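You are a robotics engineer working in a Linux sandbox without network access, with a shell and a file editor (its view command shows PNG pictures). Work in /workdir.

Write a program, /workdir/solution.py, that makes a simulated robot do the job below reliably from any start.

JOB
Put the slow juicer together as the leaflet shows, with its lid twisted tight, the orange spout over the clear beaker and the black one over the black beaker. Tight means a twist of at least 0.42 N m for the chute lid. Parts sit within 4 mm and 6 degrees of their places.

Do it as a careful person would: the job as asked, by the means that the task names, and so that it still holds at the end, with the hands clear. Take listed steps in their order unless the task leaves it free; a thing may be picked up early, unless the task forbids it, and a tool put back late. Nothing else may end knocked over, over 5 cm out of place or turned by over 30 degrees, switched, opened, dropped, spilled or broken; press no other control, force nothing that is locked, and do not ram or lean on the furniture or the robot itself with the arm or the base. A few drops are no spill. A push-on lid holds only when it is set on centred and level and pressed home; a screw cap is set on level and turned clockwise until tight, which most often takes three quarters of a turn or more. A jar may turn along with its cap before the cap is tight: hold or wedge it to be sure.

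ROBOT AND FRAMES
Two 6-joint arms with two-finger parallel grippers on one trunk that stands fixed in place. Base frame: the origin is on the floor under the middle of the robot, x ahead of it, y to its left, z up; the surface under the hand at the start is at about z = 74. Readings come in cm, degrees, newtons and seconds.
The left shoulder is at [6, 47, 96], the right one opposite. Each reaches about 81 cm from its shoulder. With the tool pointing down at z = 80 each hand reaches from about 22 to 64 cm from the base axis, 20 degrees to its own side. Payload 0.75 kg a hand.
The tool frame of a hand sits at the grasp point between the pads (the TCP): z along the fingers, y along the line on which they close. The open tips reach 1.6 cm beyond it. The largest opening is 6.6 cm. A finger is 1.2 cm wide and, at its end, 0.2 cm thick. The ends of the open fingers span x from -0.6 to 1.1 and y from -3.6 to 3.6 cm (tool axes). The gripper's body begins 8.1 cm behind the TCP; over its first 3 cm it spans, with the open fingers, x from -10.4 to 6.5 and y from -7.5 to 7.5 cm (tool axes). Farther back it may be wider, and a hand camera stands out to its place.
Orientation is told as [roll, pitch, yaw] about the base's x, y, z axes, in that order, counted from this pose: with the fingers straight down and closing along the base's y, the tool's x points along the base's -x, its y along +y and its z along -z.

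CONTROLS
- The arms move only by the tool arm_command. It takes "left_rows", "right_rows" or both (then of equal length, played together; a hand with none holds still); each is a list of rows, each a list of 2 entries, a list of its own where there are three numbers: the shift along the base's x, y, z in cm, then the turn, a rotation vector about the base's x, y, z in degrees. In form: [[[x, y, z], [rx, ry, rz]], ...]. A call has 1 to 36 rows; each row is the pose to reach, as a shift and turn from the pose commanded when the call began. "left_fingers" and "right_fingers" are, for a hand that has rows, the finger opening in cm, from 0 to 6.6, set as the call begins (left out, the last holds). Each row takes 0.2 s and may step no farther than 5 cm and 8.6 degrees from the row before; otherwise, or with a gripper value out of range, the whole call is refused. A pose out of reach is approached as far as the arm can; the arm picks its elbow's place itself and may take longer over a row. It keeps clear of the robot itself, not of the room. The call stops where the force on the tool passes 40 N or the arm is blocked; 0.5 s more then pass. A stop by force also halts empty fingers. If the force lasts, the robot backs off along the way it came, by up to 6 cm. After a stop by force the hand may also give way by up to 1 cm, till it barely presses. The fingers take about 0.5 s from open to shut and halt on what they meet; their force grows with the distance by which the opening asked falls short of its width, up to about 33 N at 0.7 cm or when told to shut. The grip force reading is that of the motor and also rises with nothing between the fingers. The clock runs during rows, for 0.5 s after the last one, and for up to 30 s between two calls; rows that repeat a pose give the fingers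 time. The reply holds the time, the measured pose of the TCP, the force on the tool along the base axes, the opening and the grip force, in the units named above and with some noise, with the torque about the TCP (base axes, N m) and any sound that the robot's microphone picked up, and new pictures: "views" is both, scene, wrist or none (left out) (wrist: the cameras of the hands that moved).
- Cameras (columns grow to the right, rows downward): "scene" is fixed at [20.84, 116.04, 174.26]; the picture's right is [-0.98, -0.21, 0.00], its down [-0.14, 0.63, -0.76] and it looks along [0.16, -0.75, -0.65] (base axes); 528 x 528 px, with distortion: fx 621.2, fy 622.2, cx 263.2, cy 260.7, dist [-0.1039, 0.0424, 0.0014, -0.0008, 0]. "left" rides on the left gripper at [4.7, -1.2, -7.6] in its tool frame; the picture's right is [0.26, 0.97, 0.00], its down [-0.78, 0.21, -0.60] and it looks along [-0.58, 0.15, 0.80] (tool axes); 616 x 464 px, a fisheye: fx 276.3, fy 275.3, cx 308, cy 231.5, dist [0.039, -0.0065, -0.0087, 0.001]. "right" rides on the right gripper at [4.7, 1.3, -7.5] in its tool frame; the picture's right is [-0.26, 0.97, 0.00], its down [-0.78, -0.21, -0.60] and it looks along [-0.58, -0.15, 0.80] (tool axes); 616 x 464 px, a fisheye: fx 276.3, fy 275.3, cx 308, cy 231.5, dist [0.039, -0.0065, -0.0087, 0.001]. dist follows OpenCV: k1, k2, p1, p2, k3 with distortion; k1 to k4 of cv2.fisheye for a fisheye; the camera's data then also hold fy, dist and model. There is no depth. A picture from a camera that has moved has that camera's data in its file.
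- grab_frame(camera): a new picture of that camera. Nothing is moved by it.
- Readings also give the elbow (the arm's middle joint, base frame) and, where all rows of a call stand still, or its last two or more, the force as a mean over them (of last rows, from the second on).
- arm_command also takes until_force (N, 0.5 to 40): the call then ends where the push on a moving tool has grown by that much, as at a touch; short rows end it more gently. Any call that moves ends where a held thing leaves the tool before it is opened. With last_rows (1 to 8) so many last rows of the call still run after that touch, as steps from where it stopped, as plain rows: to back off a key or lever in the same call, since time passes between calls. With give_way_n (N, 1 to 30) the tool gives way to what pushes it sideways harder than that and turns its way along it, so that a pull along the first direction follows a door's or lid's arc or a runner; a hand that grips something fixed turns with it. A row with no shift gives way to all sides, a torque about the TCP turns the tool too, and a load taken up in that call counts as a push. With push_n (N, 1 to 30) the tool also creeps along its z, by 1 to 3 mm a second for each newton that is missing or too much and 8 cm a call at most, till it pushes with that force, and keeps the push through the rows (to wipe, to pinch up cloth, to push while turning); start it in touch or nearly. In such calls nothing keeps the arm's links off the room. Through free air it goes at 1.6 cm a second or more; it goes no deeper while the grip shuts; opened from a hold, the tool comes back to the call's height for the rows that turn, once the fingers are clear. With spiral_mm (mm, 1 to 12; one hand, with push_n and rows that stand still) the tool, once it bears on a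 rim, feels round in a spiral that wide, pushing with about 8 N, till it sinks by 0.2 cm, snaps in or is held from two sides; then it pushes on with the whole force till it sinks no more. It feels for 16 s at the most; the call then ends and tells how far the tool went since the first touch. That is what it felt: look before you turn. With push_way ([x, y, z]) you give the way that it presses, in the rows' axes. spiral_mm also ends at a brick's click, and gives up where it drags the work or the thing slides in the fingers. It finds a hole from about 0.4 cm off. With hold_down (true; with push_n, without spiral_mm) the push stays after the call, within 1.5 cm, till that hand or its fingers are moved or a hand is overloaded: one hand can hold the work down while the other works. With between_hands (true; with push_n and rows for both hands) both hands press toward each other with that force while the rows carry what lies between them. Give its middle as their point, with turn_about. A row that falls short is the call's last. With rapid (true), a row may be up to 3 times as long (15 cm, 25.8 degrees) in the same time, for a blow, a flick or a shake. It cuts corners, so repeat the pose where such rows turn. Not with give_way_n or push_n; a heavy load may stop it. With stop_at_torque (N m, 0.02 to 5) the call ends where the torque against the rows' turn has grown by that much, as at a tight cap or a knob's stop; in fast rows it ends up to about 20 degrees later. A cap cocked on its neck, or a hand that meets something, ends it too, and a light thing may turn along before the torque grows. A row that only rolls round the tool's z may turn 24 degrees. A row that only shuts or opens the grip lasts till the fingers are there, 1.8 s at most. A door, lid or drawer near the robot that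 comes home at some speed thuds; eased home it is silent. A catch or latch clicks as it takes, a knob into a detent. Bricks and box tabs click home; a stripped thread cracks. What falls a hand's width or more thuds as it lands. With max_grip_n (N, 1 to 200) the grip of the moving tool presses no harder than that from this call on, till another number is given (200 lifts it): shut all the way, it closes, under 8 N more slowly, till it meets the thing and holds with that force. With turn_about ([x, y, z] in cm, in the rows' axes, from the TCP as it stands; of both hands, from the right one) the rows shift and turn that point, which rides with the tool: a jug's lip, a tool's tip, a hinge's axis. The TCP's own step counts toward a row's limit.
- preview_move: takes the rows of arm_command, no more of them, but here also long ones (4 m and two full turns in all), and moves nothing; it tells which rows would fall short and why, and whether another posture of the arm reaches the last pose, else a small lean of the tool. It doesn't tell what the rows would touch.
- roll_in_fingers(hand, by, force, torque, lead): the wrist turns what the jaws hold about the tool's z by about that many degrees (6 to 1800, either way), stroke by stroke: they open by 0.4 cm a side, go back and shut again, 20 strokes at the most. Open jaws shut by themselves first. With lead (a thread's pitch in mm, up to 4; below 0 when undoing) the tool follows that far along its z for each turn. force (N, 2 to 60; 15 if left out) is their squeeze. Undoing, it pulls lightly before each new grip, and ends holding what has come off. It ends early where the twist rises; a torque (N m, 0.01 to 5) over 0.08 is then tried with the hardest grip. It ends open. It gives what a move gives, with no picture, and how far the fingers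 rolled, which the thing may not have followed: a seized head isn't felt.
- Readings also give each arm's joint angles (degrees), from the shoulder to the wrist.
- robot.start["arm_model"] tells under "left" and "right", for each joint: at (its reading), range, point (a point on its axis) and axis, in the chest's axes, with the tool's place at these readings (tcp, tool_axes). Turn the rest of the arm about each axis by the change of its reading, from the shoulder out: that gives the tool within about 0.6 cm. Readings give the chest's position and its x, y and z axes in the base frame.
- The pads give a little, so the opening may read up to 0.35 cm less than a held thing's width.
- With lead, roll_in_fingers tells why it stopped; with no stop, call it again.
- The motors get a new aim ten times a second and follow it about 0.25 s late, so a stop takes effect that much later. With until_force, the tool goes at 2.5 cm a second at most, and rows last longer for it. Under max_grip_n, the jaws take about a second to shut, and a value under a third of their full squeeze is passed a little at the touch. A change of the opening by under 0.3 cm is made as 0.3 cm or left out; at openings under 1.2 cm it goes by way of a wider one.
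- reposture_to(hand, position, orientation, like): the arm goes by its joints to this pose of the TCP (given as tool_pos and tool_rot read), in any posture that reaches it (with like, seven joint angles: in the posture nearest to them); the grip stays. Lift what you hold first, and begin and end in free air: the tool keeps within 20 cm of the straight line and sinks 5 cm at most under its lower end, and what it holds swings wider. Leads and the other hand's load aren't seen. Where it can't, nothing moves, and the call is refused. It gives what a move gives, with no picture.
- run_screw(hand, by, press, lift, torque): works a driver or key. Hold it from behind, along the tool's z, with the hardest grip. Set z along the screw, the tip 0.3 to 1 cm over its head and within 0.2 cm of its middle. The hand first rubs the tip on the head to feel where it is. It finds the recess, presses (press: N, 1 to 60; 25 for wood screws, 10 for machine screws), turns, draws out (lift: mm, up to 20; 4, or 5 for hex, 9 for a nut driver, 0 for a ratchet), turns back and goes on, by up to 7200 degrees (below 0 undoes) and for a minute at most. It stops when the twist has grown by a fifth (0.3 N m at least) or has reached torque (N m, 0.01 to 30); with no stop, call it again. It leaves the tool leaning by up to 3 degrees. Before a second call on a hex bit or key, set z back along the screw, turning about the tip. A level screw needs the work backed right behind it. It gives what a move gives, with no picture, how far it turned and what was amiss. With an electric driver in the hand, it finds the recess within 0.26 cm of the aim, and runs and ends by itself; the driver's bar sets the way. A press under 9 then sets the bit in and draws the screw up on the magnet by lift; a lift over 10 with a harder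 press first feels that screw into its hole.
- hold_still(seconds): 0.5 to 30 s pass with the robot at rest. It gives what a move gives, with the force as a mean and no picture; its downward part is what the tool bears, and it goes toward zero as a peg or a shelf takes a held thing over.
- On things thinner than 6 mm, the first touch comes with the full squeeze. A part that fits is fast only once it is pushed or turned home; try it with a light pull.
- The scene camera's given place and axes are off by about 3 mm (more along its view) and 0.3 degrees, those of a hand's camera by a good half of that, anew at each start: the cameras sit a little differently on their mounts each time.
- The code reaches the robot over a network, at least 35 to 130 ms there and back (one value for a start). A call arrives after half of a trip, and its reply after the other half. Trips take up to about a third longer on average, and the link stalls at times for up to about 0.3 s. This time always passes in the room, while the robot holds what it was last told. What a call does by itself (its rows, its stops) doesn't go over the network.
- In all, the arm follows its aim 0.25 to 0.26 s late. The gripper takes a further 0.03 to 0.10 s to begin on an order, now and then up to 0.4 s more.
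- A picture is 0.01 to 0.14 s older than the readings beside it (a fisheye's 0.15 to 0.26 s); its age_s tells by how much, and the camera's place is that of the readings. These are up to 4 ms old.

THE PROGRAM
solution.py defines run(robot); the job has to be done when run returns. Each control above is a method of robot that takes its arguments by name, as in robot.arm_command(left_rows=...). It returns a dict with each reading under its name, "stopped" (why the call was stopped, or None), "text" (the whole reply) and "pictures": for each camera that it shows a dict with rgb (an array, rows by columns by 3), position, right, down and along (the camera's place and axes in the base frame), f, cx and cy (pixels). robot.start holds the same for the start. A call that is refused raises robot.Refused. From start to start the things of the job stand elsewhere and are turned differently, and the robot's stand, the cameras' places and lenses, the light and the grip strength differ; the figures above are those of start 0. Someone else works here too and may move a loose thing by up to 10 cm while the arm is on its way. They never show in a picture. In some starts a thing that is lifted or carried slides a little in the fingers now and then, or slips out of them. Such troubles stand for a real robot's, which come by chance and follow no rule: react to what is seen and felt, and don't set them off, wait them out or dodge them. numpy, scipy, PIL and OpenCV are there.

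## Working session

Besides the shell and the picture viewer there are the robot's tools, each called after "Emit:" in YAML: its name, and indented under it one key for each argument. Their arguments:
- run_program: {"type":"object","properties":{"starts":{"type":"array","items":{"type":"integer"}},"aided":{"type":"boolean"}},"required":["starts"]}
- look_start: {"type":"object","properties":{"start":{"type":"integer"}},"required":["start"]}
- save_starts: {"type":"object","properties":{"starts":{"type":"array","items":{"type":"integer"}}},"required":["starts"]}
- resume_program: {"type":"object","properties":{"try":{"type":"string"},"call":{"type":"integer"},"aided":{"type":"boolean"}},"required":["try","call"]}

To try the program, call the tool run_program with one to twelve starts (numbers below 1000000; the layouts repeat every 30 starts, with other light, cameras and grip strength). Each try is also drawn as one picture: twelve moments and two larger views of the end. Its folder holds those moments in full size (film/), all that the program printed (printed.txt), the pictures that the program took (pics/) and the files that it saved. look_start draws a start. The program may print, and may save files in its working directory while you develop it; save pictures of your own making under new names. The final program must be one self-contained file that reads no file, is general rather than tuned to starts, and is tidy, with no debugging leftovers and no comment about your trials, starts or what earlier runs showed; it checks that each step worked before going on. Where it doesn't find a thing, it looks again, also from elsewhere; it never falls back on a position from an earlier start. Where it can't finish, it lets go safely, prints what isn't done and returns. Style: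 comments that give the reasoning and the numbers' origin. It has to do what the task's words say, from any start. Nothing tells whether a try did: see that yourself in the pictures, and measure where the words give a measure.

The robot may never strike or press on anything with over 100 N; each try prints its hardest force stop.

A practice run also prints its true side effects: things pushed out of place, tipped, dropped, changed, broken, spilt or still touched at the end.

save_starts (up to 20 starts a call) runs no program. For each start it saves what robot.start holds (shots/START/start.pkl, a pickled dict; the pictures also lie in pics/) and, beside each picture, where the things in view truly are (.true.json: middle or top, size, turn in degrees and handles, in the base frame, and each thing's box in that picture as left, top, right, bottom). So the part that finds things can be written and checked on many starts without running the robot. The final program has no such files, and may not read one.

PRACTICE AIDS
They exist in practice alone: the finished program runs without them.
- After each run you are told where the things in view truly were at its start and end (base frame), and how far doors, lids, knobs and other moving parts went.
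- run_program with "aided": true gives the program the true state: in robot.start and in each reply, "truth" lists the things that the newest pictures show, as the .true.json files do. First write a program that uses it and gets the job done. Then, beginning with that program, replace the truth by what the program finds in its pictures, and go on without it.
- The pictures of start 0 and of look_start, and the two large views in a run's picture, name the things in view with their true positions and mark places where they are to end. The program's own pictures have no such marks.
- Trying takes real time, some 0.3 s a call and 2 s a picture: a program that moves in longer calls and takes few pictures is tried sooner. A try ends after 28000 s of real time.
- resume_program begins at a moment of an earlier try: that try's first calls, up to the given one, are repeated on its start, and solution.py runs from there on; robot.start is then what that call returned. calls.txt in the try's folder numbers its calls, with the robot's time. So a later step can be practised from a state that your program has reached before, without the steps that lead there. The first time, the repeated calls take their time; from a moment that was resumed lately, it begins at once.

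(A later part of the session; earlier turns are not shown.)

```bash
cd /workdir; cat src/e_world.py
```

```text
# ---------------------------------------------------------------- where things are

TABLE = 74.0
GRID = np.dstack(np.broadcast_arrays(*np.mgrid[16:90:0.6, -70:82:0.6], TABLE))
SURE = 0.8  # a part that is taken for a similar one fits with a quality of 0.7 or so
FLAT = np.array([0, 0, 0.03, 0.2, 0.2, 0])  # how truly a part stands on the table


class Thing:
    """A part. Its pose is kept relative to its holder: an arm, the base, or None (the room)."""

    def __init__(self, name, slot):
        self.name, self.shape, self.slot = name, SHAPES[name], slot
        self.holder = self.local = None
        self.trust = 0  # the quality of its last fits


class World:
    """A Kalman filter over the parts' poses and the arms' errors.

    The hands truly lie degrees away from where they are read, nearly as if each joint had a
    fixed offset. Every fitted part tells of these offsets, and of its camera's mounting.
    """

    def __init__(self, arms):
        self.arms = arms
        slots = (slice(k, k + 6) for k in itertools.count(0, 6))
        self.joints = {arm: next(slots) for arm in arms}
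        self.mounts = {arm: next(slots) for arm in arms}
        self.things = {name: Thing(name, next(slots)) for name in SHAPES}
        self.mean = np.zeros(next(slots).start)
        self.cover = np.zeros((len(self.mean),) * 2)
        self.last = {arm: arm.q for arm in arms}
        self.bare = np.zeros(GRID.shape[:2], bool)
        for arm in arms:
            self.loosen(self.joints[arm], [1.2, 1.0, 1.2, 3.0, 2.5, 2.5])
            self.loosen(self.mounts[arm], [0.12, 0.12, 0.15, 0.2, 0.2, 0.2])

    def loosen(self, slot, deviations, pivot=(0, 0, 0)):
        """Adds doubt; that of a thing's turn is about a pivot in its own frame."""
        root = np.diag(np.array(deviations, float))
        root[:3, 3:] = np.radians(np.cross(pivot, root[3:, 3:])).T
        self.cover[slot, slot] += root @ root.T

    def pivot(self, thing):
        """The point about which a thing would turn: between the pads, or else its middle."""
        if thing.holder in self.arms:
            return apply(inverse(self.frame(thing)) @ self.frame(thing.holder), UP)
        return UP * thing.shape.height / 2

    def put(self, thing, place, deviations, holder=None):
        """Forgets where a thing was and takes it to be at this pose."""
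        thing.holder = holder
        thing.local = inverse(self.frame(holder)) @ place
        self.mean[thing.slot] = self.cover[thing.slot] = self.cover[:, thing.slot] = 0
        self.loosen(thing.slot, deviations, self.pivot(thing))

    def forget(self, thing):
        thing.holder, thing.local, thing.trust = None, None, 0

    def frame(self, what, mean=None):
        """The true pose of a thing or of an arm's tool."""
        mean = self.mean if mean is None else mean
        if what is None:
            return np.eye(4)
        if what in self.joints:
            return what.forward(what.q + mean[self.joints[what]])
        return self.frame(what.holder, mean) @ what.local @ nudge(mean[what.slot])

    def camera(self, arm, mean=None):
        mean = self.mean if mean is None else mean
        return self.frame(arm, mean) @ arm.mount @ nudge(mean[self.mounts[arm]])

    def joints_for(self, arm, tool):
        """The readings at which the tool truly has this pose, or None."""
        q = arm.backward(tool)
        return None if q is None else q - self.mean[self.joints[arm]]

    def known(self):
        return [thing for thing in self.things.values() if thing.local is not None]

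    def drift(self, arm):
        """The offsets change a little with the posture: some 0.3 degrees over a long move."""
        travel = np.abs(arm.q - self.last[arm]).max()
        self.loosen(self.joints[arm], np.full(6, 0.02 + 0.03 * np.sqrt(travel)))
        self.last[arm] = arm.q

    def expect(self, arm, thing):
        """A thing's pose before a camera, and how it changes with the filter's state."""
        def seen(mean):
            return inverse(self.camera(arm, mean)) @ self.frame(thing, mean)

        guess = seen(self.mean)
        slots, link = [self.mounts[arm], self.joints[arm]], thing
        while isinstance(link, Thing):
            slots, link = slots + [link.slot], link.holder
        change = np.zeros((6, len(self.mean)))
        for k in np.r_[tuple(slots)]:
            mean = self.mean.copy()
            mean[k] += 0.01
            change[:, k] = step_of(inverse(guess) @ seen(mean)) / 0.01
        return guess, change

    def sure(self):
        return [thing for thing in self.known() if thing.holder or thing.trust > SURE]

    def in_the_way(self, arm, thing, guess, among=None):
        """The other things that may hide some of it, with their poses before the camera."""
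        def bearing(shape, place):
            middle = apply(place, UP * shape.height / 2)
            size = np.hypot(shape.reach, shape.height / 2) / np.linalg.norm(middle)
            return unit(middle), np.arcsin(min(size, 1))

        back, others = inverse(self.camera(arm)), []
        way, size = bearing(thing.shape, guess)
        for other in self.known() if among is None else among:
            place = back @ self.frame(other)
            other_way, other_size = bearing(other.shape, place)
            if other is not thing and np.arccos(min(way @ other_way, 1)) < size + other_size:
                others.append((other.shape, place))
        return others

    def match(self, view, thing):
        """Fits a thing where the filter expects it, within its doubt."""
        guess, change = self.expect(view.arm, thing)
        spread = change @ self.cover @ change.T + self.noise(thing, guess)
        if thing.shape.round:
            spread[5] = spread[:, 5] = 0
            spread[5, 5] = 1e-4
        match = Match(view, thing.shape, guess, spread, self.in_the_way(view.arm, thing, guess))
        match.change = change
        return match

    def match_stack(self, view):
        """Fits the base with all that is on it, which brings the single fits near enough."""
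        base = self.things["base"]
        parts = [thing for thing in self.known() if thing.holder is base]
        if not parts:
            return
        guess, change = self.expect(view.arm, base)
        back, camera = inverse(self.frame(base)), inverse(self.camera(view.arm))
        stack = Stack([(thing.shape, back @ self.frame(thing)) for thing in [base, *parts]])
        others = [(thing.shape, camera @ self.frame(thing)) for thing in self.known()
                  if thing is not base and thing not in parts]
        noise = np.diag([0.12, 0.12, 0.12, 0.5, 0.5, 1]) ** 2
        fit = Match(view, stack, guess, change @ self.cover @ change.T + noise, others)
        if fit.holds():
            self.update(change, noise, fit)

    def regain(self, view, thing, first):
        """Fits a thing that may have slid in the fingers or got stuck on its way down, from
        many guesses; the auger's go all round. Keeps the best if it clearly beats the first."""
        if thing.holder is None:
            wide = FLAT + [0.4, 0.4, 0, 0, 0, 6]
        else:
            wide = np.array([0.4, 0.4, 0.7, 8, 8, 8])
        place, pivot = self.frame(thing), pose(self.pivot(thing))
        before = thing.local, self.mean.copy(), self.cover.copy()
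        dice, best = np.random.default_rng(0), (first.close * first.holds() + 0.02, None, first)
        for k in range(16):
            step = wide * dice.standard_normal(6) * (k % 2)
            guess = place @ pivot @ nudge(step) @ inverse(pivot)
            if thing.shape.bead:
                guess = guess @ pose(axes=about_z(k // 2 * 45 + k % 2 * 22))
            self.put(thing, guess, np.r_[0.7 * wide[:5], 1.5 * wide[5]], thing.holder)
            fit = self.match(view, thing)
            if fit.holds() and fit.close > best[0]:
                best = fit.close, (thing.local, self.mean.copy(), self.cover.copy()), fit
        thing.local, self.mean, self.cover = best[1] or before
        return best[2]

    @staticmethod
    def noise(thing, guess):
        """What a fit is off by at best: half a pixel sideways, and in range what half a pixel
        makes of the part's apparent size (the lens has some 276 px to the radian)."""
        eye = inverse(guess)[:3, 3] - UP * thing.shape.height / 2
        pixel = np.linalg.norm(eye) / 276
        noise = np.diag(np.square([0.02 + pixel / 2] * 3 + [0.3 + 25 * pixel / thing.shape.reach] * 3))
        noise[:3, :3] += np.outer(eye, eye) * (pixel / 2 / thing.shape.radius) ** 2
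        return noise

    def learn(self, thing, match):
        self.update(match.change, self.noise(thing, match.guess), match)

    def update(self, change, noise, match):
        """The filter's update, in information form since a fit may leave some ways open."""
        spread = change @ self.cover @ change.T + noise
        gain = self.cover @ change.T @ np.linalg.inv(np.eye(6) + match.weight @ spread)
        self.mean = self.mean + gain @ match.pull
        cover = self.cover - gain @ match.weight @ change @ self.cover
        self.cover = (cover + cover.T) / 2

    def apart(self, thing, points):
        """How far points lie from a thing, seen from above."""
        place = self.frame(thing)
        return np.min([np.linalg.norm((points - apply(place, (x, 0, 0)))[..., :2], axis=-1) - radius
                       for x, radius, _ in thing.shape.bulk], axis=0)

    def candidates(self, view, thing):
        """The few places on the table at which a thing's colour shows best."""
        back = inverse(self.camera(view.arm))
        colour, points = thing.shape.mark
        around = circle(thing.shape.radius + 1.3, points[:, 2].mean(), 16)
        near = view.share_of(colour, apply(back, GRID[:, :, None] + points[::6]))[0] > 0.3
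        inside, shown = view.share_of(colour, apply(back, GRID[near][:, None] + points))
        outside = view.share_of(colour, apply(back, GRID[near][:, None] + around))[0]
        worth = np.zeros(near.shape)
        worth[near] = (inside - 0.8 * outside) * (shown > 0.6)
        worth = cv2.GaussianBlur(worth, (0, 0), 0.7)
        for other in self.sure():
            if other is not thing and other.holder not in self.arms:
                worth[self.apart(other, GRID) < thing.shape.radius / 2] = 0
        peaks = (worth == maximum_filter(worth, 7)) & (worth > 0.25)
        return [back @ pose(place) for place in GRID[peaks][np.argsort(-worth[peaks])[:5]]]

    def turnings(self, view, thing, guess):
        """The turns of a guess that are worth trying, and by how much each may be off."""
        now = heading((self.camera(view.arm) @ guess)[:, 0])
        if thing.name == "base":  # it faces the robot, with the juice to the right
            return np.arange(-126, -50, 18) - now, 7
        if not thing.shape.keys:
            return ([0], 0.01) if thing.shape.round else ([0, 120, 240], 30)
        turns = np.arange(0, 360, 6)
        worth = np.array([sum(np.prod(view.share_of(
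            colour, apply(guess @ pose(axes=about_z(a)), key[:, :3])))
            for colour, key in thing.shape.keys) for a in turns])
        best = heading(sum(toward(a) for a in turns[worth > worth.max() - 0.15]))
        return best + np.array([-15, 0, 15]), 7

    def spot(self, view, thing):
        """The best fit of a thing anywhere on the table in this picture, or None."""
        def fitted(guess, doubt):
            # The colour places it to a cm across the view; the camera's pose may be degrees
            # off, which also makes the range doubtful by some per cent.
            eye = inverse(guess)[:3, 3]
            spread = np.diag([0.7, 0.7, 0.7, 3, 3, doubt]) ** 2
            spread[:3, :3] += np.outer(eye, eye) * 0.05**2
            others = self.in_the_way(view.arm, thing, guess, self.sure())
            return Match(view, thing.shape, guess, spread, others)

        fits = []
        for guess in self.candidates(view, thing):
            for _ in range(2):
                turns, doubt = self.turnings(view, thing, guess)
                fit = max((fitted(guess @ pose(axes=about_z(angle)), doubt) for angle in turns),
                          key=lambda match: match.close)
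                guess = fit.pose
            fits.append(fit)
        return max(fits, key=Match.likeness, default=None)

    def adopt(self, view, thing, fit):
        """Takes a thing to stand on the table where it was spotted, unless another one fits
        there better; one that fits worse was taken for it. Tells whether it did."""
        camera = self.camera(view.arm)
        place = camera @ fit.pose
        ray = place[:3, 3] - camera[:3, 3]
        foot = camera[:3, 3] + ray * (TABLE - camera[2, 3]) / ray[2]
        rivals = [other for other in self.known() if other is not thing and other.holder is None
                  and self.apart(other, foot) < thing.shape.radius / 2]
        if any(other.trust > fit.quality() - 0.05 for other in [thing, *rivals]):
            return False
        for other in rivals:
            self.forget(other)
        self.put(thing, pose(foot, about_z(heading(place[:, 0]))), FLAT + [3, 3, 0, 0, 0, 5])
        fit.guess, fit.change = self.expect(view.arm, thing)
        fit.pull = fit.weight @ step_of(inverse(fit.guess) @ fit.pose)
        self.learn(thing, fit)
        thing.trust = fit.quality()
        return True

    def read(self, view, focus=None):
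        """Learns from all known things that show, with most care from one of them, and looks
        for those that are missing or in doubt. Gives the things that it saw."""
        self.drift(view.arm)
        self.match_stack(view)
        fits = {}
        for thing in sorted(self.known(), key=lambda t: (t is focus, -t.shape.reach)):
            if thing.holder in self.arms and thing.holder is not view.arm:
                continue
            fit = self.match(view, thing)
            good = 0.68 if thing.holder in self.arms else 1 if thing.shape.bead else 0.85
            if thing is focus and fit.quality() < good:
                fit = self.regain(view, thing, fit)
            if fit.holds():
                self.learn(thing, fit)
                fits[thing] = fit
            if fit.shown > 0.6 or thing is focus:
                thing.trust = fit.holds() * ((thing.trust or fit.quality()) + fit.quality()) / 2
        missed = [thing for thing in self.things.values() if thing not in self.sure()]
        while missed:
            # The likest first: it then keeps a similar part from being taken for it.
            found = {thing: self.spot(view, thing) for thing in missed}
            found = {t: fit for t, fit in found.items() if fit and fit.likeness() > 0.56}
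            missed = sorted(found, key=lambda thing: found[thing].likeness())
            if missed:
                thing = missed.pop()
                if self.adopt(view, thing, found[thing]):
                    fits[thing] = found[thing]
        self.map_table(view)
        return {thing: fit for thing, fit in fits.items() if thing.local is not None}

    def map_table(self, view):
        """Notes where bare table shows."""
        pixels = view.project(apply(inverse(self.camera(view.arm)), GRID))
        self.bare |= view.at(view.colours, pixels) == TOP
```

```bash
cd /workdir; cat src/f_plan.py src/g_hand.py
```

```text
# ---------------------------------------------------------------- grips and free space

class Grip:
    """How a part is held, and where it belongs on the base.

    seat: its place in the base's frame; on: the part that centres it
    depth: how far under its top the fingers reach
    width: its thickness there; gap: the opening with which the fingers come and go
    wall: the radius of the wall that they pinch; without it they take it across
    entry: how far over its seat it first meets the things around it
    drop: how far over its seat it is let go, where the fingers can't follow it down
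    turn: the least turn after which it fits its seat again
    """

    def __init__(self, seat, depth, width, gap, tilts, entry,
                 on="base", wall=0, drop=0, turn=1, force=200):
        self.seat, self.depth, self.width, self.gap = pose(seat), depth, width, gap
        self.tilts, self.entry, self.on, self.wall = tilts, entry, on, wall
        self.drop, self.turn, self.force = drop, turn, force

    def holds(self, shape):
        """The tool's poses on the part, for a hand that comes along the part's x."""
        for tilt in self.tilts:
            # The part of a finger below the top is centred on the line of touch. Its end
            # is 0.9 cm wide, and its lower edge rises 11 degrees less than the tool's axis.
            depth = self.depth if self.wall else 0.7 * self.depth
            behind = min(depth * np.tan(np.radians(tilt + 11)), 9 if self.wall else 2.8)
            ahead = 0.9 * np.cos(np.radians(tilt))
            sag = ((behind + ahead) / 2) ** 2 / (2 * self.wall) if self.wall else 0
            axes = tool_axes(0, tilt)
            for side in (-1, 1) if self.wall else (0,):
                corner = [(behind - ahead) / 2, side * (self.wall - sag / 2),
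                          shape.height - self.depth]
                yield pose(corner - axes @ [0.8, 0, 1.65], axes)


class ConeGrip(Grip):
    """The funnel's wall slopes at 45 degrees, so the fingers close across it at that angle."""

    def holds(self, shape):
        for roll in (-90, 90):
            axes = tool_axes(0, 45) @ about_z(roll)
            rim = np.array([-self.wall, 0, shape.height - 0.1])
            yield pose(rim + axes @ [-0.25, 0, self.depth - 1.65], axes)


STEEP = (10, 20, 30, 38, 45, 51, 56)
# In the leaflet's order. Heights: the tray's seats at 1.0, the chamber's floor 0.3 over the
# deck and its rim 7.5, the lid's chute 5.7 over that rim.
GRIPS = {
    "pulp beaker": Grip((-SEAT, 0, 1.2), 2.6, 5.9, OPEN, STEEP[1:], entry=0.6),
    "juice beaker": Grip((SEAT, 0, 1.2), 2.6, 5.9, OPEN, STEEP[1:], entry=0.6),
    "seal": Grip((0, 0, DECK), 0.8, 3.1, 4.8, STEEP[:5], entry=4.0, force=5),
    "chamber": Grip((0, 0, DECK), 2.0, 0.3, 2.4, STEEP, entry=4.0, wall=4.9, turn=360),
    "cage": Grip((0, 0, DECK + 0.4), 0.95, 0.4, 2.0, STEEP, entry=7.3, on="chamber", wall=4.35,
                 drop=1.9),
    "strainer": Grip((0, 0, DECK + 0.4), 0.95, 0.3, 2.0, STEEP, entry=7.3, wall=3.9, drop=1.4),
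    "auger": Grip((0, 0, DECK + 0.95), 1.3, 1.5, 3.4, STEEP, entry=6.7, turn=60),
    "lid": Grip((0, 0, DECK + 7.0), 4.9, 4.8, OPEN, STEEP, entry=1.2, on="chamber"),
    "funnel": ConeGrip((0, 0, DECK + 11.9), 1.7, 0.3, 2.0, (), entry=1.7, on="lid", wall=4.5),
    "pusher": Grip((0, 0, DECK + 8.6), 1.7, 2.7, 4.4, STEEP, entry=6.8, on="lid"),
}
BACK = 7.0  # the hand looks at a part from this far back along the fingers


def backed(tool, distance):
    return shifted(tool, -distance * tool[:3, 2])


def matched(place, hold, planned, turn):
    """The tool's pose at a hold on a part, turned about the part's axis, by a multiple of a
    turn, as near as it goes to a planned pose."""
    spin = wrap(heading(planned[:, 1]) - heading((place @ hold)[:, 1]))
    return place @ pose(axes=about_z(turn * round(spin / turn))) @ hold


class Space:
    """What one hand, with what it holds, has to keep clear of. All is told in balls (hand)
    and upright cylinders (things)."""

    def __init__(self, world, arm, opening, held=None, absent=(), touch=()):
        """held: a shape and its pose in the tool's frame; touch: things that the finger tips
        and the held part may come to, as they then may to the table."""
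        self.world, self.arm = world, arm
        levels = np.array([1.7, 0, -1.6, -3.3, -4.4, -5.5, -7])
        fingers = np.hstack([finger_sections(opening, side, levels) for side in (-1, 1)])
        near = fingers[:2].reshape(-1, 3)
        if held:
            near = np.r_[near, apply(held[1], held[0].skin)]
        # The gripper's rail, its two cameras and its body, within the given outer measures.
        body = [(x, y, -8.4, 1.4) for x in (-1.3, 1.3) for y in np.linspace(-6.3, 6.3, 7)]
        body += [(5.0, 1.2 * arm.sign, -8.8, 2.0), (-8.0, 0, -11.5, 3.0), (-4.5, 0, -12, 3.0),
                 (0, 0, -13, 4.2), (0, 0, -17, 4.2), (0, 0, -21, 4.2)]
        points = np.r_[near, fingers[2:].reshape(-1, 3)]
        self.balls = np.r_[np.c_[points, np.zeros(len(points))], body]
        self.radii = np.r_[self.balls[:, 3], [4.0] * 4]
        self.near = (np.arange(len(self.radii)) < len(near)) & bool(touch)
        columns = [(*apply(world.frame(thing), (x, 0, top)), radius, thing in touch)
                   for thing in world.known()
                   if thing.holder not in world.arms and thing not in absent
                   for x, radius, top in thing.shape.bulk]
        self.columns = np.array(columns or [(0, 0, 0, 0, 0)])
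        self.spared = self.near[:, None] & (self.columns[:, 4] > 0)
        base = world.things["base"]
        self.base = world.frame(base)[:3, 3] if base.local is not None else np.array([99, 0, 0])

    def clearance(self, q):
        """The least distance at these joint readings; below 0 something would touch."""
        elbow, wrist, axes = self.arm.links(q + self.world.mean[self.world.joints[self.arm]])
        points = np.r_[self.balls[:, :3] @ axes.T + wrist + HAND * axes[:, 2],
                       np.linspace(wrist, elbow, 5)[1:]]
        x, y, z = points.T
        cx, cy, top, radius, _ = self.columns.T
        things = np.maximum(np.hypot(x[:, None] - cx, y[:, None] - cy) - radius, z[:, None] - top)
        # The robot's own platform, and the leaflet, which leans back behind the base.
        platform = np.maximum(x - 18, z - 85)
        leaflet = np.max([0.89 * (self.base[0] + 15 - x) + 0.45 * (z - TABLE), z - TABLE - 27,
                          abs(y - self.base[1] - 23) - 30], axis=0)
        apart = np.min([np.where(self.spared, 99, things).min(1), platform,
                        np.where(self.near, 99, np.minimum(z - TABLE, leaflet))], axis=0)
        return (apart - self.radii).min()

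    def cost(self, tools):
        """How awkward it is to pass through these poses; infinite where it can't be done."""
        postures = [self.world.joints_for(self.arm, tool) for tool in tools]
        room = min(self.arm.room(q) for q in postures)
        if room < 0:
            return np.inf
        clearance = min(self.clearance(q) for q in postures)
        if clearance < 0.3:
            return np.inf
        return (max(0, 3 - room / 5) ** 2 + 2 * max(0, 2.0 - clearance) ** 2
                + (((postures[0][3:] - [0, 65, 0]) / [60, 45, 150]) ** 2).sum())

    def route(self, start, goal):
        """Postures from one to another, a row apart, over whatever is between them."""
        def raised(q, up, back):
            tool = self.arm.forward(q)
            way = unit((tool[:3, 3] - self.arm.shoulder) * [1, 1, 0])
            return self.arm.backward(shifted(tool, up * UP - back * way))

        margin = min(2.5, self.clearance(start) - 0.2, self.clearance(goal) - 0.2)
        high = [self.arm.forward(q)[2, 3] for q in (start, goal)]
        best = (-np.inf, None)
        for over, back in itertools.product((None, 0, 4, 8, 13, 19, 26), (0, 6, -6, 14)):
            ways = [start, goal]
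            if over is not None:
                ways[1:1] = [raised(q, max(high) + over - z, back) for q, z in zip(ways, high)]
            if (over is None and back) or any(self.arm.room(q) < -2 for q in ways[1:-1]):
                continue
            path = self.arm.paced(ways)
            least = min(self.clearance(q) for q in path)
            if least >= margin:
                return path
            best = max(best, (least, path), key=lambda pair: pair[0])
        if best[0] < min(margin, 0.5):
            raise Trouble("no free way for the %s hand" % self.arm.side)
        return best[1]


class Leg:
    """One carry: an arm takes a thing with the tool at `hold` on it and sets it down at a
    `spot` on the table or, without one, on its seat; `taking` and `setting` are the tool's
    planned poses."""

    def __init__(self, cost, arm=None, hold=None, taking=None, setting=None, spot=None):
        self.cost, self.arm, self.hold, self.spot = cost, arm, hold, spot
        self.taking, self.setting = taking, setting


class Planner:
    """Chooses arm, tilt and directions. The hand keeps its tilt from taking a part to setting
    it down, so that the part stays upright; a round part may arrive turned any way."""

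    TURNS = [pose(axes=about_z(angle)) for angle in range(0, 360, 10)]

    def __init__(self, world):
        self.world, self.base = world, world.things["base"]

    def seat(self, thing):
        grip = GRIPS[thing.name]
        base, on = self.world.frame(self.base), self.world.things[grip.on]
        off = apply(inverse(base) @ self.world.frame(on), UP * on.shape.height)
        return base @ shifted(grip.seat, off * [1, 1, 0])

    def space(self, arm, thing, seated):
        """The room for the fingers about a thing; on the stack they work close to the rest."""
        touch = [thing]
        if seated and "beaker" not in thing.name:
            touch += [t for t in self.world.known() if self.base in (t, t.holder)
                      and "beaker" not in t.name]
        return Space(self.world, arm, GRIPS[thing.name].gap, absent=[thing], touch=touch)

    def holds(self, thing):
        return [(arm, hold) for arm in self.world.arms
                for hold in GRIPS[thing.name].holds(thing.shape)]

    def costs(self, thing, holds, place, seated):
        """The cost of each hold at a place, for each turn of the hand about the part's axis."""
        grip = GRIPS[thing.name]
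        lift = UP * (grip.entry - grip.drop + 1.5 if seated else 3.0)
        spaces = {arm: self.space(arm, thing, seated) for arm in self.world.arms}
        costs = np.array([[spaces[arm].cost([tool, backed(tool, BACK), shifted(tool, lift)])
                           for tool in (place @ spin @ hold for spin in self.TURNS)]
                          for arm, hold in holds])
        if seated and thing.shape.bead:  # the auger may have to be turned 30 degrees either way
            costs += np.mean([np.roll(np.minimum(costs, 40), k, 1) for k in range(-3, 4)], 0)
        return costs + [[((150 - lean(hold)) / 25) ** 2] for _, hold in holds]

    def join(self, thing, holds, place, first, goal, second, spot=None):
        """The best leg from a place to a goal, given the costs at both; it may cost infinity."""
        total = first[:, :, None] + second[:, None, :]
        if thing.shape.keys:
            total = np.where(np.eye(len(self.TURNS)), total, np.inf)
        k, i, j = np.unravel_index(total.argmin(), total.shape)
        arm, hold = holds[k]
        return Leg(total[k, i, j], arm, self.TURNS[i] @ hold, place @ self.TURNS[i] @ hold,
                   goal @ self.TURNS[j] @ hold, spot)

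    def free_spots(self, thing):
        """Bare places on the table with room for a thing, the roomiest and handiest first."""
        bare = self.world.bare.copy()
        here = np.linalg.norm(GRID - self.world.frame(thing)[:3, 3], axis=2)
        bare |= here < thing.shape.reach + 1
        room = 0.6 * cv2.distanceTransform(np.pad(bare, 1).astype(np.uint8), cv2.DIST_L2, 5)[1:-1, 1:-1]
        for other in self.world.known():
            if other is not thing:
                room = np.minimum(room, self.world.apart(other, GRID))
        far = np.max([np.linalg.norm(GRID - arm.shoulder, axis=2) for arm in self.world.arms], 0)
        spare = room - thing.shape.reach
        worth = np.where((spare > 1.5) & (GRID[..., 0] > 26), np.minimum(spare, 6) - 0.25 * far, -np.inf)
        while np.isfinite(worth.max()):
            spot = GRID[np.unravel_index(worth.argmax(), worth.shape)]
            worth[np.linalg.norm(GRID - spot, axis=2) < 6] = -np.inf
            yield spot

    def next_leg(self, thing):
        """Straight to its seat if a hand can; else to a place on the table from which one can."""
        place = self.world.frame(thing)
        seat = shifted(self.seat(thing), UP * GRIPS[thing.name].drop)
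        fresh = holds = self.holds(thing)
        last = setting = self.costs(thing, fresh, seat, True)
        if thing.holder in self.world.arms:
            holds = [(thing.holder, inverse(place) @ self.world.frame(thing.holder))]
            taking = np.where(np.arange(len(self.TURNS)), np.inf, 0)[None]
            setting = self.costs(thing, holds, seat, True)
        else:
            taking = self.costs(thing, holds, place, thing.holder is self.base)
        best = self.join(thing, holds, place, taking, seat, setting)
        cost = best.cost - 10  # a second carry is worth avoiding
        for middle in itertools.islice(self.free_spots(thing), 8):
            if cost < 6:
                break
            leaving = self.costs(thing, fresh, pose(middle), False)
            coming = leaving if holds is fresh else self.costs(thing, holds, pose(middle), False)
            for k in range(0, len(self.TURNS), 2) if thing.shape.keys else (0,):
                spot = pose(middle) @ self.TURNS[k]
                first = self.join(thing, holds, place, taking, spot, np.roll(coming, -k, 1), spot)
                second = self.join(thing, fresh, spot, np.roll(leaving, -k, 1), seat, last)
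                if first.cost + second.cost < cost:
                    best, cost = first, first.cost + second.cost
        if not np.isfinite(best.cost):
            raise Trouble("no hand can bring the %s to its place" % thing.name)
        return best

    def stroke(self, lid):
        """A leg that turns the seated lid clockwise, as far as goes well, and by how much."""
        place, holds = pose(self.world.frame(lid)[:3, 3]), self.holds(lid)
        costs = self.costs(lid, holds, place, True)
        arcs = np.array([np.max([np.roll(costs, k, 1) for k in range(n + 1)], 0) - 1.2 * n
                         for n in range(2, 9)])
        n, k, i = np.unravel_index(arcs.argmin(), arcs.shape)
        if not np.isfinite(arcs[n, k, i]):
            raise Trouble("no hand can turn the lid")
        arm, hold = holds[k]
        return Leg(arcs[n, k, i], arm, hold, place @ self.TURNS[i] @ hold), 10 * (n + 2)


# ---------------------------------------------------------------- moving and looking

class Hand:
    """An arm in terms of true poses, as the filter knows them."""

    def __init__(self, arm, world):
        self.arm, self.world = arm, world

    @property
    def tool(self):
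        return self.world.frame(self.arm)

    @property
    def held(self):
        return next((t for t in self.world.known() if t.holder is self.arm), None)

    def in_hand(self):
        return inverse(self.tool) @ self.world.frame(self.held)

    def space(self, **exceptions):
        held = self.held and (self.held.shape, self.in_hand())
        return Space(self.world, self.arm, self.arm.width if held else OPEN, held, **exceptions)

    def posture(self, tool):
        q = self.world.joints_for(self.arm, tool)
        if self.arm.room(q) < -9:
            raise Trouble("the %s hand can't reach there" % self.arm.side)
        return q

    def play(self, path, **options):
        reply = self.arm.follow(path, **options)
        if reply["stopped"]:
            raise Trouble("the %s hand was stopped: %s" % (self.arm.side, reply["stopped"]))

    def travel(self, tool, **options):
        """Goes to a pose through free space."""
        self.play(self.space().route(self.arm.q, self.posture(tool)), **options)

    def line(self, tool, pace=1.5):
        """Postures along a straight line, so many cm apart, the last step shorter."""
        start = self.tool
        step = step_of(inverse(start) @ tool)
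        rows = int(max(np.linalg.norm(step[:3]) / pace, np.linalg.norm(step[3:]) / 4)) + 1
        shares = np.r_[np.arange(1, rows + 1) / (rows + 0.3), 1] if rows > 1 else [1]
        return [self.posture(start @ nudge(share * step)) for share in shares]

    def straight(self, tool, pace=1.5, **options):
        self.play(self.line(tool, pace), **options)

    def miss(self, tool, point):
        """From where a point of the tool is to where it would be at this pose."""
        return apply(tool, point) - apply(self.tool, point)

    def step(self, tool, point, **options):
        self.play([self.arm.short_step(self.posture(tool), point)], lead=0.85, **options)

    def settle(self, tool, within, point=(0, 0, 1)):
        """Friction leaves the hand a mm or three off; small steps take up the rest."""
        for _ in range(5):
            if np.linalg.norm(self.miss(tool, point) * [1, 1, 0.5]) < within:
                break
            self.step(tool, point, touching=True)

    def fingers(self, opening, **options):
        self.arm.follow([self.arm.q], fingers=opening, **options)

    def look(self, focus=None):
        """Whether a thing, or the one in the hand, was seen. A picture is up to 0.26 s old,
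        so the hand first stands still for longer."""
        self.arm.read(self.arm.robot.hold_still(seconds=0.5))
        picture = self.arm.robot.grab_frame(camera=self.arm.side)["pictures"][self.arm.side]
        self.view, focus = View(picture, self.arm), focus or self.held
        if self.held:
            self.world.loosen(self.held.slot, [0.1] * 3 + [1.5] * 3, self.world.pivot(self.held))
        return focus in self.world.read(self.view, focus)

    def sight(self, tool, thing):
        """How well a thing would show from a pose: its edges in sight, the nearer the better."""
        now, self.arm.q = self.arm.q, self.posture(tool)
        place = inverse(self.world.camera(self.arm)) @ self.world.frame(thing)
        others = self.world.in_the_way(self.arm, thing, place)
        self.arm.q = now
        edges = self.view.in_sight(thing.shape, place, others)[0]
        return np.sqrt(len(edges)) / np.linalg.norm(place[:3, 3])

    def vantage(self, tool, thing):
        """The pose near a given one from which a thing shows best, past what the hand holds."""
        ahead, space = unit(tool[:3, 2] * [1, 1, 0]), self.space()
        shifts = [aside * np.cross(UP, ahead) - back * ahead + up * UP for aside, back, up
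                  in itertools.product((-10, -6, -3, 0, 3, 6, 10), (0, 3, 7), (0, 4))]
        worth = [self.sight(shifted(tool, shift), thing) * (1 - 0.025 * np.linalg.norm(shift))
                 if space.cost([shifted(tool, shift)]) < 12 else 0 for shift in shifts]
        return shifted(tool, shifts[np.argmax(worth)]) if max(worth) else tool

    def park(self):
        out = -self.arm.sign
        if np.linalg.norm(self.tool[:3, 3] - [30, out * 50, 108]) > 5:
            self.travel(pose([30, out * 50, 108], tool_axes(0, 0)))
```

```bash
cd /workdir; cat src/h_job.py src/dbg.py src/e5.py src/e6.py
```

```text
# ---------------------------------------------------------------- the job

# Lookouts 34 cm over the table, as (x, y towards the hand's own side, azimuth inwards, tilt).
# The camera's clear part of the picture covers some 50 by 20 cm from there.
LOOKOUTS = [(35, 14, 35, 3), (50, 24, 15, 12), (50, 42, 0, 8), (36, 38, 0, 0)]
# Where a part that catches on a rim is tried next, in cm from where it seems to belong.
TRIES = [(0, 0), (0, 0), (0.2, 0.1), (-0.2, -0.1), (-0.1, 0.2), (0.1, -0.2)]
TIGHT = 0.56  # N m: the 0.42 asked for, and the 0.14 by which a reading may be off


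class Job:
    def __init__(self, robot):
        arms = [Arm(robot, "left"), Arm(robot, "right")]
        self.world = World(arms)
        self.planner = Planner(self.world)
        self.hands = {arm: Hand(arm, self.world) for arm in arms}
        self.things = self.world.things
        self.base = self.things["base"]
        self.active = self.hands[arms[0]]
        for arm in arms:
            self.world.read(View(robot.start["pictures"][arm.side], arm))

    def hand(self, arm):
        """An arm's hand, with the other one out of its way."""
        if self.active.arm is not arm:
            self.active.park()
            self.active = self.hands[arm]
        return self.active

    def survey(self):
        for arm in self.hands:
            hand, out = self.hand(arm), -arm.sign
            for x, y, azimuth, tilt in LOOKOUTS:
                hand.travel(pose([x, out * y + 5, TABLE + 34], tool_axes(-out * azimuth, tilt)))
                hand.look()

    def find(self, thing):
        self.survey()
        if thing.local is None:
            raise Trouble("the %s is nowhere to be seen" % thing.name)

    def grasp(self, thing, leg):
        """Closes the fingers on a thing, after a look from above and one from close by."""
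        hand, grip, world = self.hand(leg.arm), GRIPS[thing.name], self.world
        above = backed(leg.taking, BACK)
        hand.travel(shifted(above, UP * max(0, TABLE + 12 - above[2, 3])), fingers=OPEN)
        near = np.clip((grip.depth + 0.6) / -leg.taking[2, 2], 2.5, BACK)
        for distance in (near, 0):
            if thing.holder is None:
                world.loosen(thing.slot, [0.25, 0.25, 0, 0, 0, 1.5])
            if not hand.look(thing):
                world.forget(thing)
                raise Trouble("the %s is not where it was" % thing.name)
            tool = matched(world.frame(thing), leg.hold, leg.taking, 360 if thing.shape.keys else 1)
            moved = step_of(inverse(leg.taking) @ tool)
            if np.linalg.norm(moved[:3]) > 2 or np.linalg.norm(moved[3:]) > 12:
                raise Trouble("the %s has moved" % thing.name)
            hand.straight(backed(tool, distance), pace=2.0 if distance else 1.0,
                          fingers=max(grip.gap, 4.0) if distance else grip.gap)
        hand.settle(tool, 0.15)
        self.close(hand, thing)

    def close(self, hand, thing):
        grip = GRIPS[thing.name]
        hand.fingers(0, max_grip_n=grip.force)
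        if not max(0.12, grip.width - 0.5) < hand.arm.width < grip.width + 0.4:
            raise Trouble("the fingers have not closed well on the %s" % thing.name)

    def take(self, thing, leg):
        self.grasp(thing, leg)
        hand, lift = self.active, 3.0
        if thing.holder is self.base:
            lift = max(GRIPS[thing.name].entry + 1.5 - self.offset(thing)[2, 3], 1.5)
        self.world.put(thing, self.world.frame(thing), [0.25, 0.25, 0.2, 3, 3, 4], leg.arm)
        hand.straight(shifted(hand.tool, lift * UP))

    def offset(self, thing):
        """A thing's pose in the frame of its seat."""
        return inverse(self.planner.seat(thing)) @ self.world.frame(thing)

    def seated(self, thing):
        """The other parts are centred by what they sit on; a beaker only by the hand, and it
        is allowed the 4 mm of the job less the 1 mm that the pictures may be off."""
        off, middle = self.offset(thing), UP * thing.shape.height / 2
        shift = apply(off, middle) - middle
        return (np.hypot(*shift[:2]) < (0.28 if "beaker" in thing.name else 0.55)
                and abs(shift[2]) < 0.4 and lean(off) < 3.5
                and not (thing.shape.keys and abs(heading(off[:, 0])) > 6))

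    def aim(self, leg, height, aside=(0, 0)):
        """The tool's pose with the held thing upright, so high over where it is to go."""
        thing = self.active.held
        goal = self.planner.seat(thing) if leg.spot is None else leg.spot
        return matched(shifted(goal, (*aside, height)), inverse(self.active.in_hand()),
                       leg.setting, GRIPS[thing.name].turn)

    def height(self, leg):
        """How high the held thing's underside is over where it is to go."""
        hand = self.active
        return -hand.miss(self.aim(leg, 0), hand.in_hand()[:3, 3])[2]

    def lower(self, leg, lowest, aside=(0, 0), spin=0):
        """Lowers the held thing in short steps, each aimed afresh, till it is that low or
        bears on something: the arm then stays 0.8 cm behind, which makes about 4 N."""
        hand, height = self.active, self.height(leg)
        foot = hand.in_hand()[:3, 3]
        while height > lowest:
            height = max(height - 0.55, lowest)
            tool = self.aim(leg, height, aside) @ pose(foot) @ pose(
                axes=turn(spin * hand.in_hand()[:3, 2])) @ pose(-foot)
            hand.step(tool, foot, touching=True)
            if hand.miss(tool, foot)[2] < -0.8:
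                break

    def wind_in(self, leg):
        """The auger's socket is six-sided: resting on the shaft, it is turned till it sinks."""
        hand, top = self.active, self.height(leg)
        axis, start = pose(self.world.frame(hand.held)[:3, 3]), hand.tool
        aimed = wrap(heading(leg.setting[:, 1]) - heading(start[:, 1]))
        way = np.sign(aimed) or 1
        turns = np.r_[np.arange(4, 13, 4), np.arange(8, -13, -4)] * -way
        turns = np.r_[turns, np.arange(turns[-1], aimed + 34 * way, 4 * way)[1:],
                      np.arange(aimed + 30 * way, aimed - 34 * way, -4 * way)]
        for angle in turns:
            hand.play([hand.posture(axis @ pose(axes=about_z(angle)) @ inverse(axis) @ start)],
                      press=5)
            if self.height(leg) < top - 0.45:
                return angle
        return None

    def insert(self, leg, entry, drop):
        """Brings the held thing down; where it catches, looks again and tries a little aside."""
        hand, thing = self.active, self.active.held
        height, lowest = entry + 0.5, drop - 0.25 if drop else -1.0
        for aside in TRIES:
            tool = self.aim(leg, height, aside)
            hand.straight(tool)
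            hand.settle(tool, 0.1, hand.in_hand()[:3, 3])
            self.lower(leg, lowest, aside)
            if thing.shape.bead and leg.spot is None and 2.2 < self.height(leg) < 3.4:
                spin = self.wind_in(leg)
                if spin is not None:
                    self.lower(leg, lowest, aside, spin)
            if self.height(leg) > drop + 0.5:
                hand.look()
            if self.height(leg) < drop + 0.5:
                return
            height = self.height(leg) + 0.9
        raise Trouble("the %s does not go down" % thing.name)

    def set_down(self, thing, leg):
        hand, grip, world = self.active, GRIPS[thing.name], self.world
        entry, drop = (grip.entry, grip.drop) if leg.spot is None else (0.3, 0)
        if not hand.look():
            raise Trouble("the %s does not show in the hand" % thing.name)
        over = self.aim(leg, entry + 3)
        hand.travel(hand.vantage(over, self.things[grip.on]) if leg.spot is None else over)
        hand.look()
        hand.travel(self.aim(leg, entry + 1.5))
        hand.look()
        self.insert(leg, entry, drop)
        place = self.aim(leg, 0) @ hand.in_hand()
        hand.fingers(grip.gap, max_grip_n=200)
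        if leg.spot is None:
            world.put(thing, place, [0.25, 0.25, 0.3, 2.5, 2.5, 4], self.base)
        else:
            world.put(thing, place, FLAT + [0.3, 0.3, 0, 0, 0, 4])
        self.withdraw(thing)

    def withdraw(self, thing):
        """Draws the fingers back, and looks at the thing that they have let go."""
        hand = self.active
        hand.straight(backed(hand.tool, 3), pace=0.8)
        hand.straight(backed(hand.tool, BACK - 3), fingers=OPEN)
        for _ in range(2):
            if hand.look(thing):
                return
            hand.travel(hand.vantage(shifted(hand.tool, 4 * UP), thing))
        self.world.forget(thing)
        raise Trouble("the %s does not show where it was put" % thing.name)

    def recover(self):
        """Frees the hand after a mishap; it keeps what it still holds."""
        hand = self.active
        if hand.held and hand.arm.width < 0.12:
            self.world.forget(hand.held)
        if not hand.held:
            hand.fingers(min(hand.arm.width + 1.7, OPEN), max_grip_n=200)
        for _ in range(6):
            if hand.space().clearance(hand.arm.q) > 1.0:
                break
            way = UP if hand.held else -hand.tool[:3, 2]
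            hand.arm.follow(hand.line(shifted(hand.tool, 2 * way)))

    def fit(self, thing):
        """Brings a part to its seat, in as many carries as that takes."""
        for _ in range(8):
            try:
                if thing.local is None:
                    self.find(thing)
                leg = self.planner.next_leg(thing)
                if thing.holder is not leg.arm:
                    self.take(thing, leg)
                self.set_down(thing, leg)
                if leg.spot is None and self.seated(thing):
                    return self.settle(thing)
            except Trouble as trouble:
                print("Trying again:", trouble)
                self.recover()
        raise Trouble("the %s is not in its place" % thing.name)

    def settle(self, thing, sunk=0):
        """A seated part stands level at a known height, which helps the later pictures."""
        off, middle = self.offset(thing), UP * thing.shape.height / 2
        place = pose([*apply(off, middle)[:2], -sunk], about_z(heading(off[:, 0])))
        self.world.put(thing, self.planner.seat(thing) @ place, [0.12, 0.12, 0.06, 0.4, 0.4, 2], self.base)

    def tighten(self):
        """Screws the lid down in strokes. The chamber's spout comes up against the base's rim,
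        which keeps it from turning along."""
        lid = self.things["lid"]
        leg, arc = self.planner.stroke(lid)
        self.grasp(lid, leg)
        hand, twist = self.active, 0

        def turned(angle, up=0):
            axis = pose(self.world.frame(lid)[:3, 3])
            return hand.posture(shifted(axis, up * UP) @ pose(axes=about_z(angle)) @ inverse(axis) @ start)

        for _ in range(12):
            start, angle, peak = hand.tool, 0, twist
            while angle > -arc and twist < TIGHT:
                angle -= 6 if peak < 0.15 else 3
                hand.play([turned(angle)], press=8 + 30 * peak)
                twist = hand.arm.torque[2] - 0.12
                peak = max(peak, twist)
            if twist >= TIGHT:
                break
            hand.fingers(OPEN)
            hand.play([turned(a, 0.5) for a in np.r_[np.arange(angle, 0, 5.0), 0]])
            hand.look(lid)
            tool = matched(self.world.frame(lid), leg.hold, leg.taking, 1)
            hand.straight(tool)
            hand.settle(tool, 0.2)
            self.close(hand, lid)
        start = hand.tool
        hand.play([hand.arm.q, turned(3), turned(5.5)])
        hand.fingers(OPEN)
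        self.withdraw(lid)
        self.settle(lid, 0.3)


# ================= development hooks
import pickle, traceback
np.set_printoptions(precision=2, suppress=True, linewidth=200, floatmode='fixed')
TN={'juice beaker':'juice beaker','pulp beaker':'pulp beaker','seal':'shaft seal','chamber':'juicing chamber','cage':'wiper cage','strainer':'strainer cone','auger':'auger','funnel':'feed funnel','pusher':'food pusher','lid':'chute lid','base':'slow juicer base'}
class Spy:
    def __init__(s, robot):
        s.r=robot; s.start=robot.start; s.Refused=robot.Refused; s.n=0; s.truth={t['name']:t for t in robot.start.get('truth',[])}; s.now={}; s.t=0
    def __getattr__(s, name):
        def call(**kw):
            rep=getattr(s.r,name)(**kw); s.n+=1; s.t=rep.get('t',s.t); s.last=rep
            if rep.get('stopped'): print('  [%d] STOPPED'%s.n, rep['stopped'])
            for k in rep:
                if 'reach' in k or 'sound' in k or 'hear' in k: print('  [%d] NOTE'%s.n,k,rep[k])
            if name=='grab_frame':
                s.picture=rep['pictures'][kw['camera']]; s.now={t['name']:t for t in rep.get('truth',[])}; s.truth.update(s.now)
            return rep
        return call
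def freeze(world):
    name=lambda h: None if h is None else getattr(h,'side',None) or h.name
    return dict(mean=world.mean.copy(),cover=world.cover.copy(),bare=np.packbits(world.bare),q={a.side:(a.q.copy(),a.width,a.lag.copy(),a.mount,world.last[a]) for a in world.arms},things={n:(name(t.holder),t.local) for n,t in world.things.items()},trust={n:t.trust for n,t in world.things.items()})
def thaw(world,st):
    arms={a.side:a for a in world.arms}; world.mean=st['mean'].copy(); world.cover=st['cover'].copy(); world.bare=np.unpackbits(st['bare'])[:world.bare.size].reshape(world.bare.shape)>0
    for s,(q,w,lag,mount,last) in st['q'].items(): a=arms[s]; a.q,a.width,a.lag,a.mount=q,w,lag,mount; world.last[a]=last
    for n,(h,l) in st['things'].items(): world.things[n].holder=arms.get(h) or world.things.get(h); world.things[n].local=l; world.things[n].trust=st.get('trust',{}).get(n,.9*(l is not None))
def true_foot(spy,n):
    t=spy.truth.get(TN[n]); return None if t is None else np.array(t['centre'])
FOCUS=[None]
_read=World.read
def read(self,view,focus=None):
    spy=view.arm.robot; st=freeze(self); fits=_read(self,view,focus)
    if isinstance(spy,Spy) and spy.n:
        pickle.dump(dict(state=st,side=view.arm.side,picture=spy.picture,truth=spy.now,asked=focus and focus.name,focus=FOCUS[0]),open('look%03d.pkl'%spy.n,'wb'))
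        out='  [%d] t%.0f look %s:'%(spy.n,spy.t,view.arm.side[0])+' '.join('%s%.0f/%.0f'%(t.name[:4],100*f.share,100*f.sharp) for t,f in fits.items() if t.holder is not None or t.name in('base',FOCUS[0]))
        th=self.things.get(FOCUS[0]); b=self.things['base']
        if th is not None and th.local is not None and b.local is not None:
            mid=lambda t:apply(self.frame(t),UP*t.shape.height/2)
            rel=mid(th)-mid(b); out+=' | rel %s lean %.1f'%(rel+UP*6.75,lean(self.frame(th)))
            if TN[th.name] in spy.now and TN['base'] in spy.truth:
                t=spy.now[TN[th.name]]; out+=' err %s truelean %s'%(rel-(np.array(t['centre'])-true_foot(spy,'base')),t['tilt'])
                if not th.shape.round: out+=' yaw %.1f/%s'%(heading(self.frame(th)[:,0]),t['yaw'])
            if th.holder is view.arm: out+=' w%.2f'%view.arm.width
            if FOCUS[0]=='lid' and 'juicing chamber' in spy.now: c=spy.now['juicing chamber']; out+=' | cham %s y%s t%s est y%.1f lid %s y%s'%(c['centre'],c['yaw'],c['tilt'],heading(self.frame(self.things['chamber'])[:,0]),spy.truth['chute lid']['centre'],spy.truth['chute lid']['yaw'])
        print(out)
    return fits
World.read=read
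_next=Planner.next_leg
def next_leg(self,thing):
    leg=_next(self,thing); FOCUS[0]=thing.name; t0,t1=leg.taking,leg.setting
    print('== [%d] %s: %s tilt %d az %d>%d cost %.1f %s'%(leg.arm.robot.n,thing.name,leg.arm.side,round(180-lean(t0)),heading(t0[:,2]),heading(t1[:,2]),leg.cost,'' if leg.spot is None else leg.spot[:2,3]))
    pickle.dump(dict(freeze(self.world),truth=leg.arm.robot.truth),open('state%03d.pkl'%leg.arm.robot.n,'wb'))
    return leg
Planner.next_leg=next_leg

MOVES=[]
_follow=Arm.follow
def follow(self,path,fingers=None,lead=1.0,**kw):
    q0,l0,s0=self.q.copy(),self.lag.copy(),self.strain.copy(); r=_follow(self,path,fingers,lead,**kw)
    pickle.dump(dict(n=self.robot.n,side=self.side,q0=q0,lag0=l0,strain0=s0,path=np.array(path),lead=lead,lag1=self.lag.copy(),strain1=self.strain.copy(),q=self.q.copy(),force=self.force,torque=self.torque,width=self.width,grip=r.get(self.side+'_finger_force'),stopped=r['stopped'],short=any('reach' in k for k in r),kw=kw),open('moves.pkl','ab'))
    if kw.get('press'): print('    [%d] press %.0f az %.1f z %.2f F %s T %s w%.2f'%(self.robot.n,kw['press'],heading(self.forward(self.q)[:,2]),self.forward(self.q)[2,3],self.force,self.torque,self.width))
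    return r
Arm.follow=follow
def resumed(robot,run,call):
    spy=Spy(robot); now=robot.start; spy.start=pickle.load(open('/workdir/shots/0/start.pkl','rb')); job=Job(spy); spy.n=call
    st=pickle.load(open('/workdir/runs/%s/state%03d.pkl'%(run,call),'rb')); thaw(job.world,st); spy.truth=st.get('truth',{})
    job.active=min(job.hands.values(),key=lambda h:abs(h.tool[1,3]))
    return job

_lower=Job.lower
def lower(self,leg,lowest,aside=(0,0),spin=0):
    hand=self.active; log=[]; step=hand.step
    def spy(tool,foot,**kw): step(tool,foot,**kw); m=hand.miss(tool,foot); log.append('%.1f(%.0f,%.0f,%.0f)'%(self.height(leg),*(10*m)))
    hand.step=spy
    try: _lower(self,leg,lowest,aside,spin)
    finally: del hand.step; print('   [%d] down'%hand.arm.robot.n,aside,' '.join(log),'F',hand.arm.force)
Job.lower=lower
_seated=Job.seated
def seated(self,thing):
    ok=_seated(self,thing); off=self.offset(thing); m=UP*thing.shape.height/2; t=self.active.arm.robot.truth.get(TN[thing.name],{})
    print('   %s %s off %s lean %.1f yaw %.1f | true %s tilt %s yaw %s'%('SEATED' if ok else 'NOT SEATED',thing.name,apply(off,m)-m,lean(off),heading(off[:,0]),t.get('centre'),t.get('tilt'),t.get('yaw'))); return ok
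Job.seated=seated
_stroke=Planner.stroke
def stroke(self,lid):
    leg,arc=_stroke(self,lid); print('== [%d] stroke %s tilt %d az %d arc %d cost %.1f'%(leg.arm.robot.n,leg.arm.side,round(180-lean(leg.taking)),heading(leg.taking[:,2]),arc,leg.cost))
    pickle.dump(dict(freeze(self.world),truth=leg.arm.robot.truth),open('state%03d.pkl'%leg.arm.robot.n,'wb')); return leg,arc
Planner.stroke=stroke
def run(robot):
    job=resumed(robot,'010_start30',228)
    for n in ['auger','lid']:
        job.fit(job.things[n])
    job.tighten()
    for h in job.hands.values(): h.park()
def run(robot):
    job=Job(Spy(robot)); job.survey(); W=job.world; dice=np.random.default_rng(int(abs(robot.start['left_tool_pos'][0])*100))
    print('grip', [ (a.side, a.robot.arm_command(**{a.side+'_rows':[[[0,0,0],[0,0,0]]],a.side+'_fingers':0})[a.side+'_finger_force']) for a in W.arms])
    for arm in W.arms[::-1]:
        hand=job.hand(arm)
        for name,n in (('auger',6),('seal',3),('pusher',2),('cage',2),('strainer',1),('funnel',2),('chamber',3),('lid',2),('juice beaker',1),('pulp beaker',1),('base',2)):
            th=W.things[name]
            if th.local is None: print('missing',name); continue
            P=W.frame(th)[:3,3]; side='left' if P[1]>3 else 'right'
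            if side!=arm.side and name!='base': continue
            FOCUS[0]=name; sp=Space(W,arm,OPEN); C=[]
            for az in range(-180,180,10):
                for tilt in (10,25,40,55):
                    for d in (2.5,5):
                        T=backed(pose(P+UP*th.shape.height,tool_axes(az,tilt)),d+(2 if name in('base','chamber','lid') else 0))
                        if sp.cost([T])<9: C.append(T)
            got=[]
            for k in range(n):
                if not C: break
                T=C[dice.integers(len(C))] if not got else max(C,key=lambda T:min(np.linalg.norm(T[:3,2]-G[:3,2]) for G in got))
                got.append(T)
            for T in sorted(got,key=lambda T:heading(T[:,2])):
                try: hand.travel(T,fingers=OPEN); hand.look()
                except Trouble as t: print(t)
```

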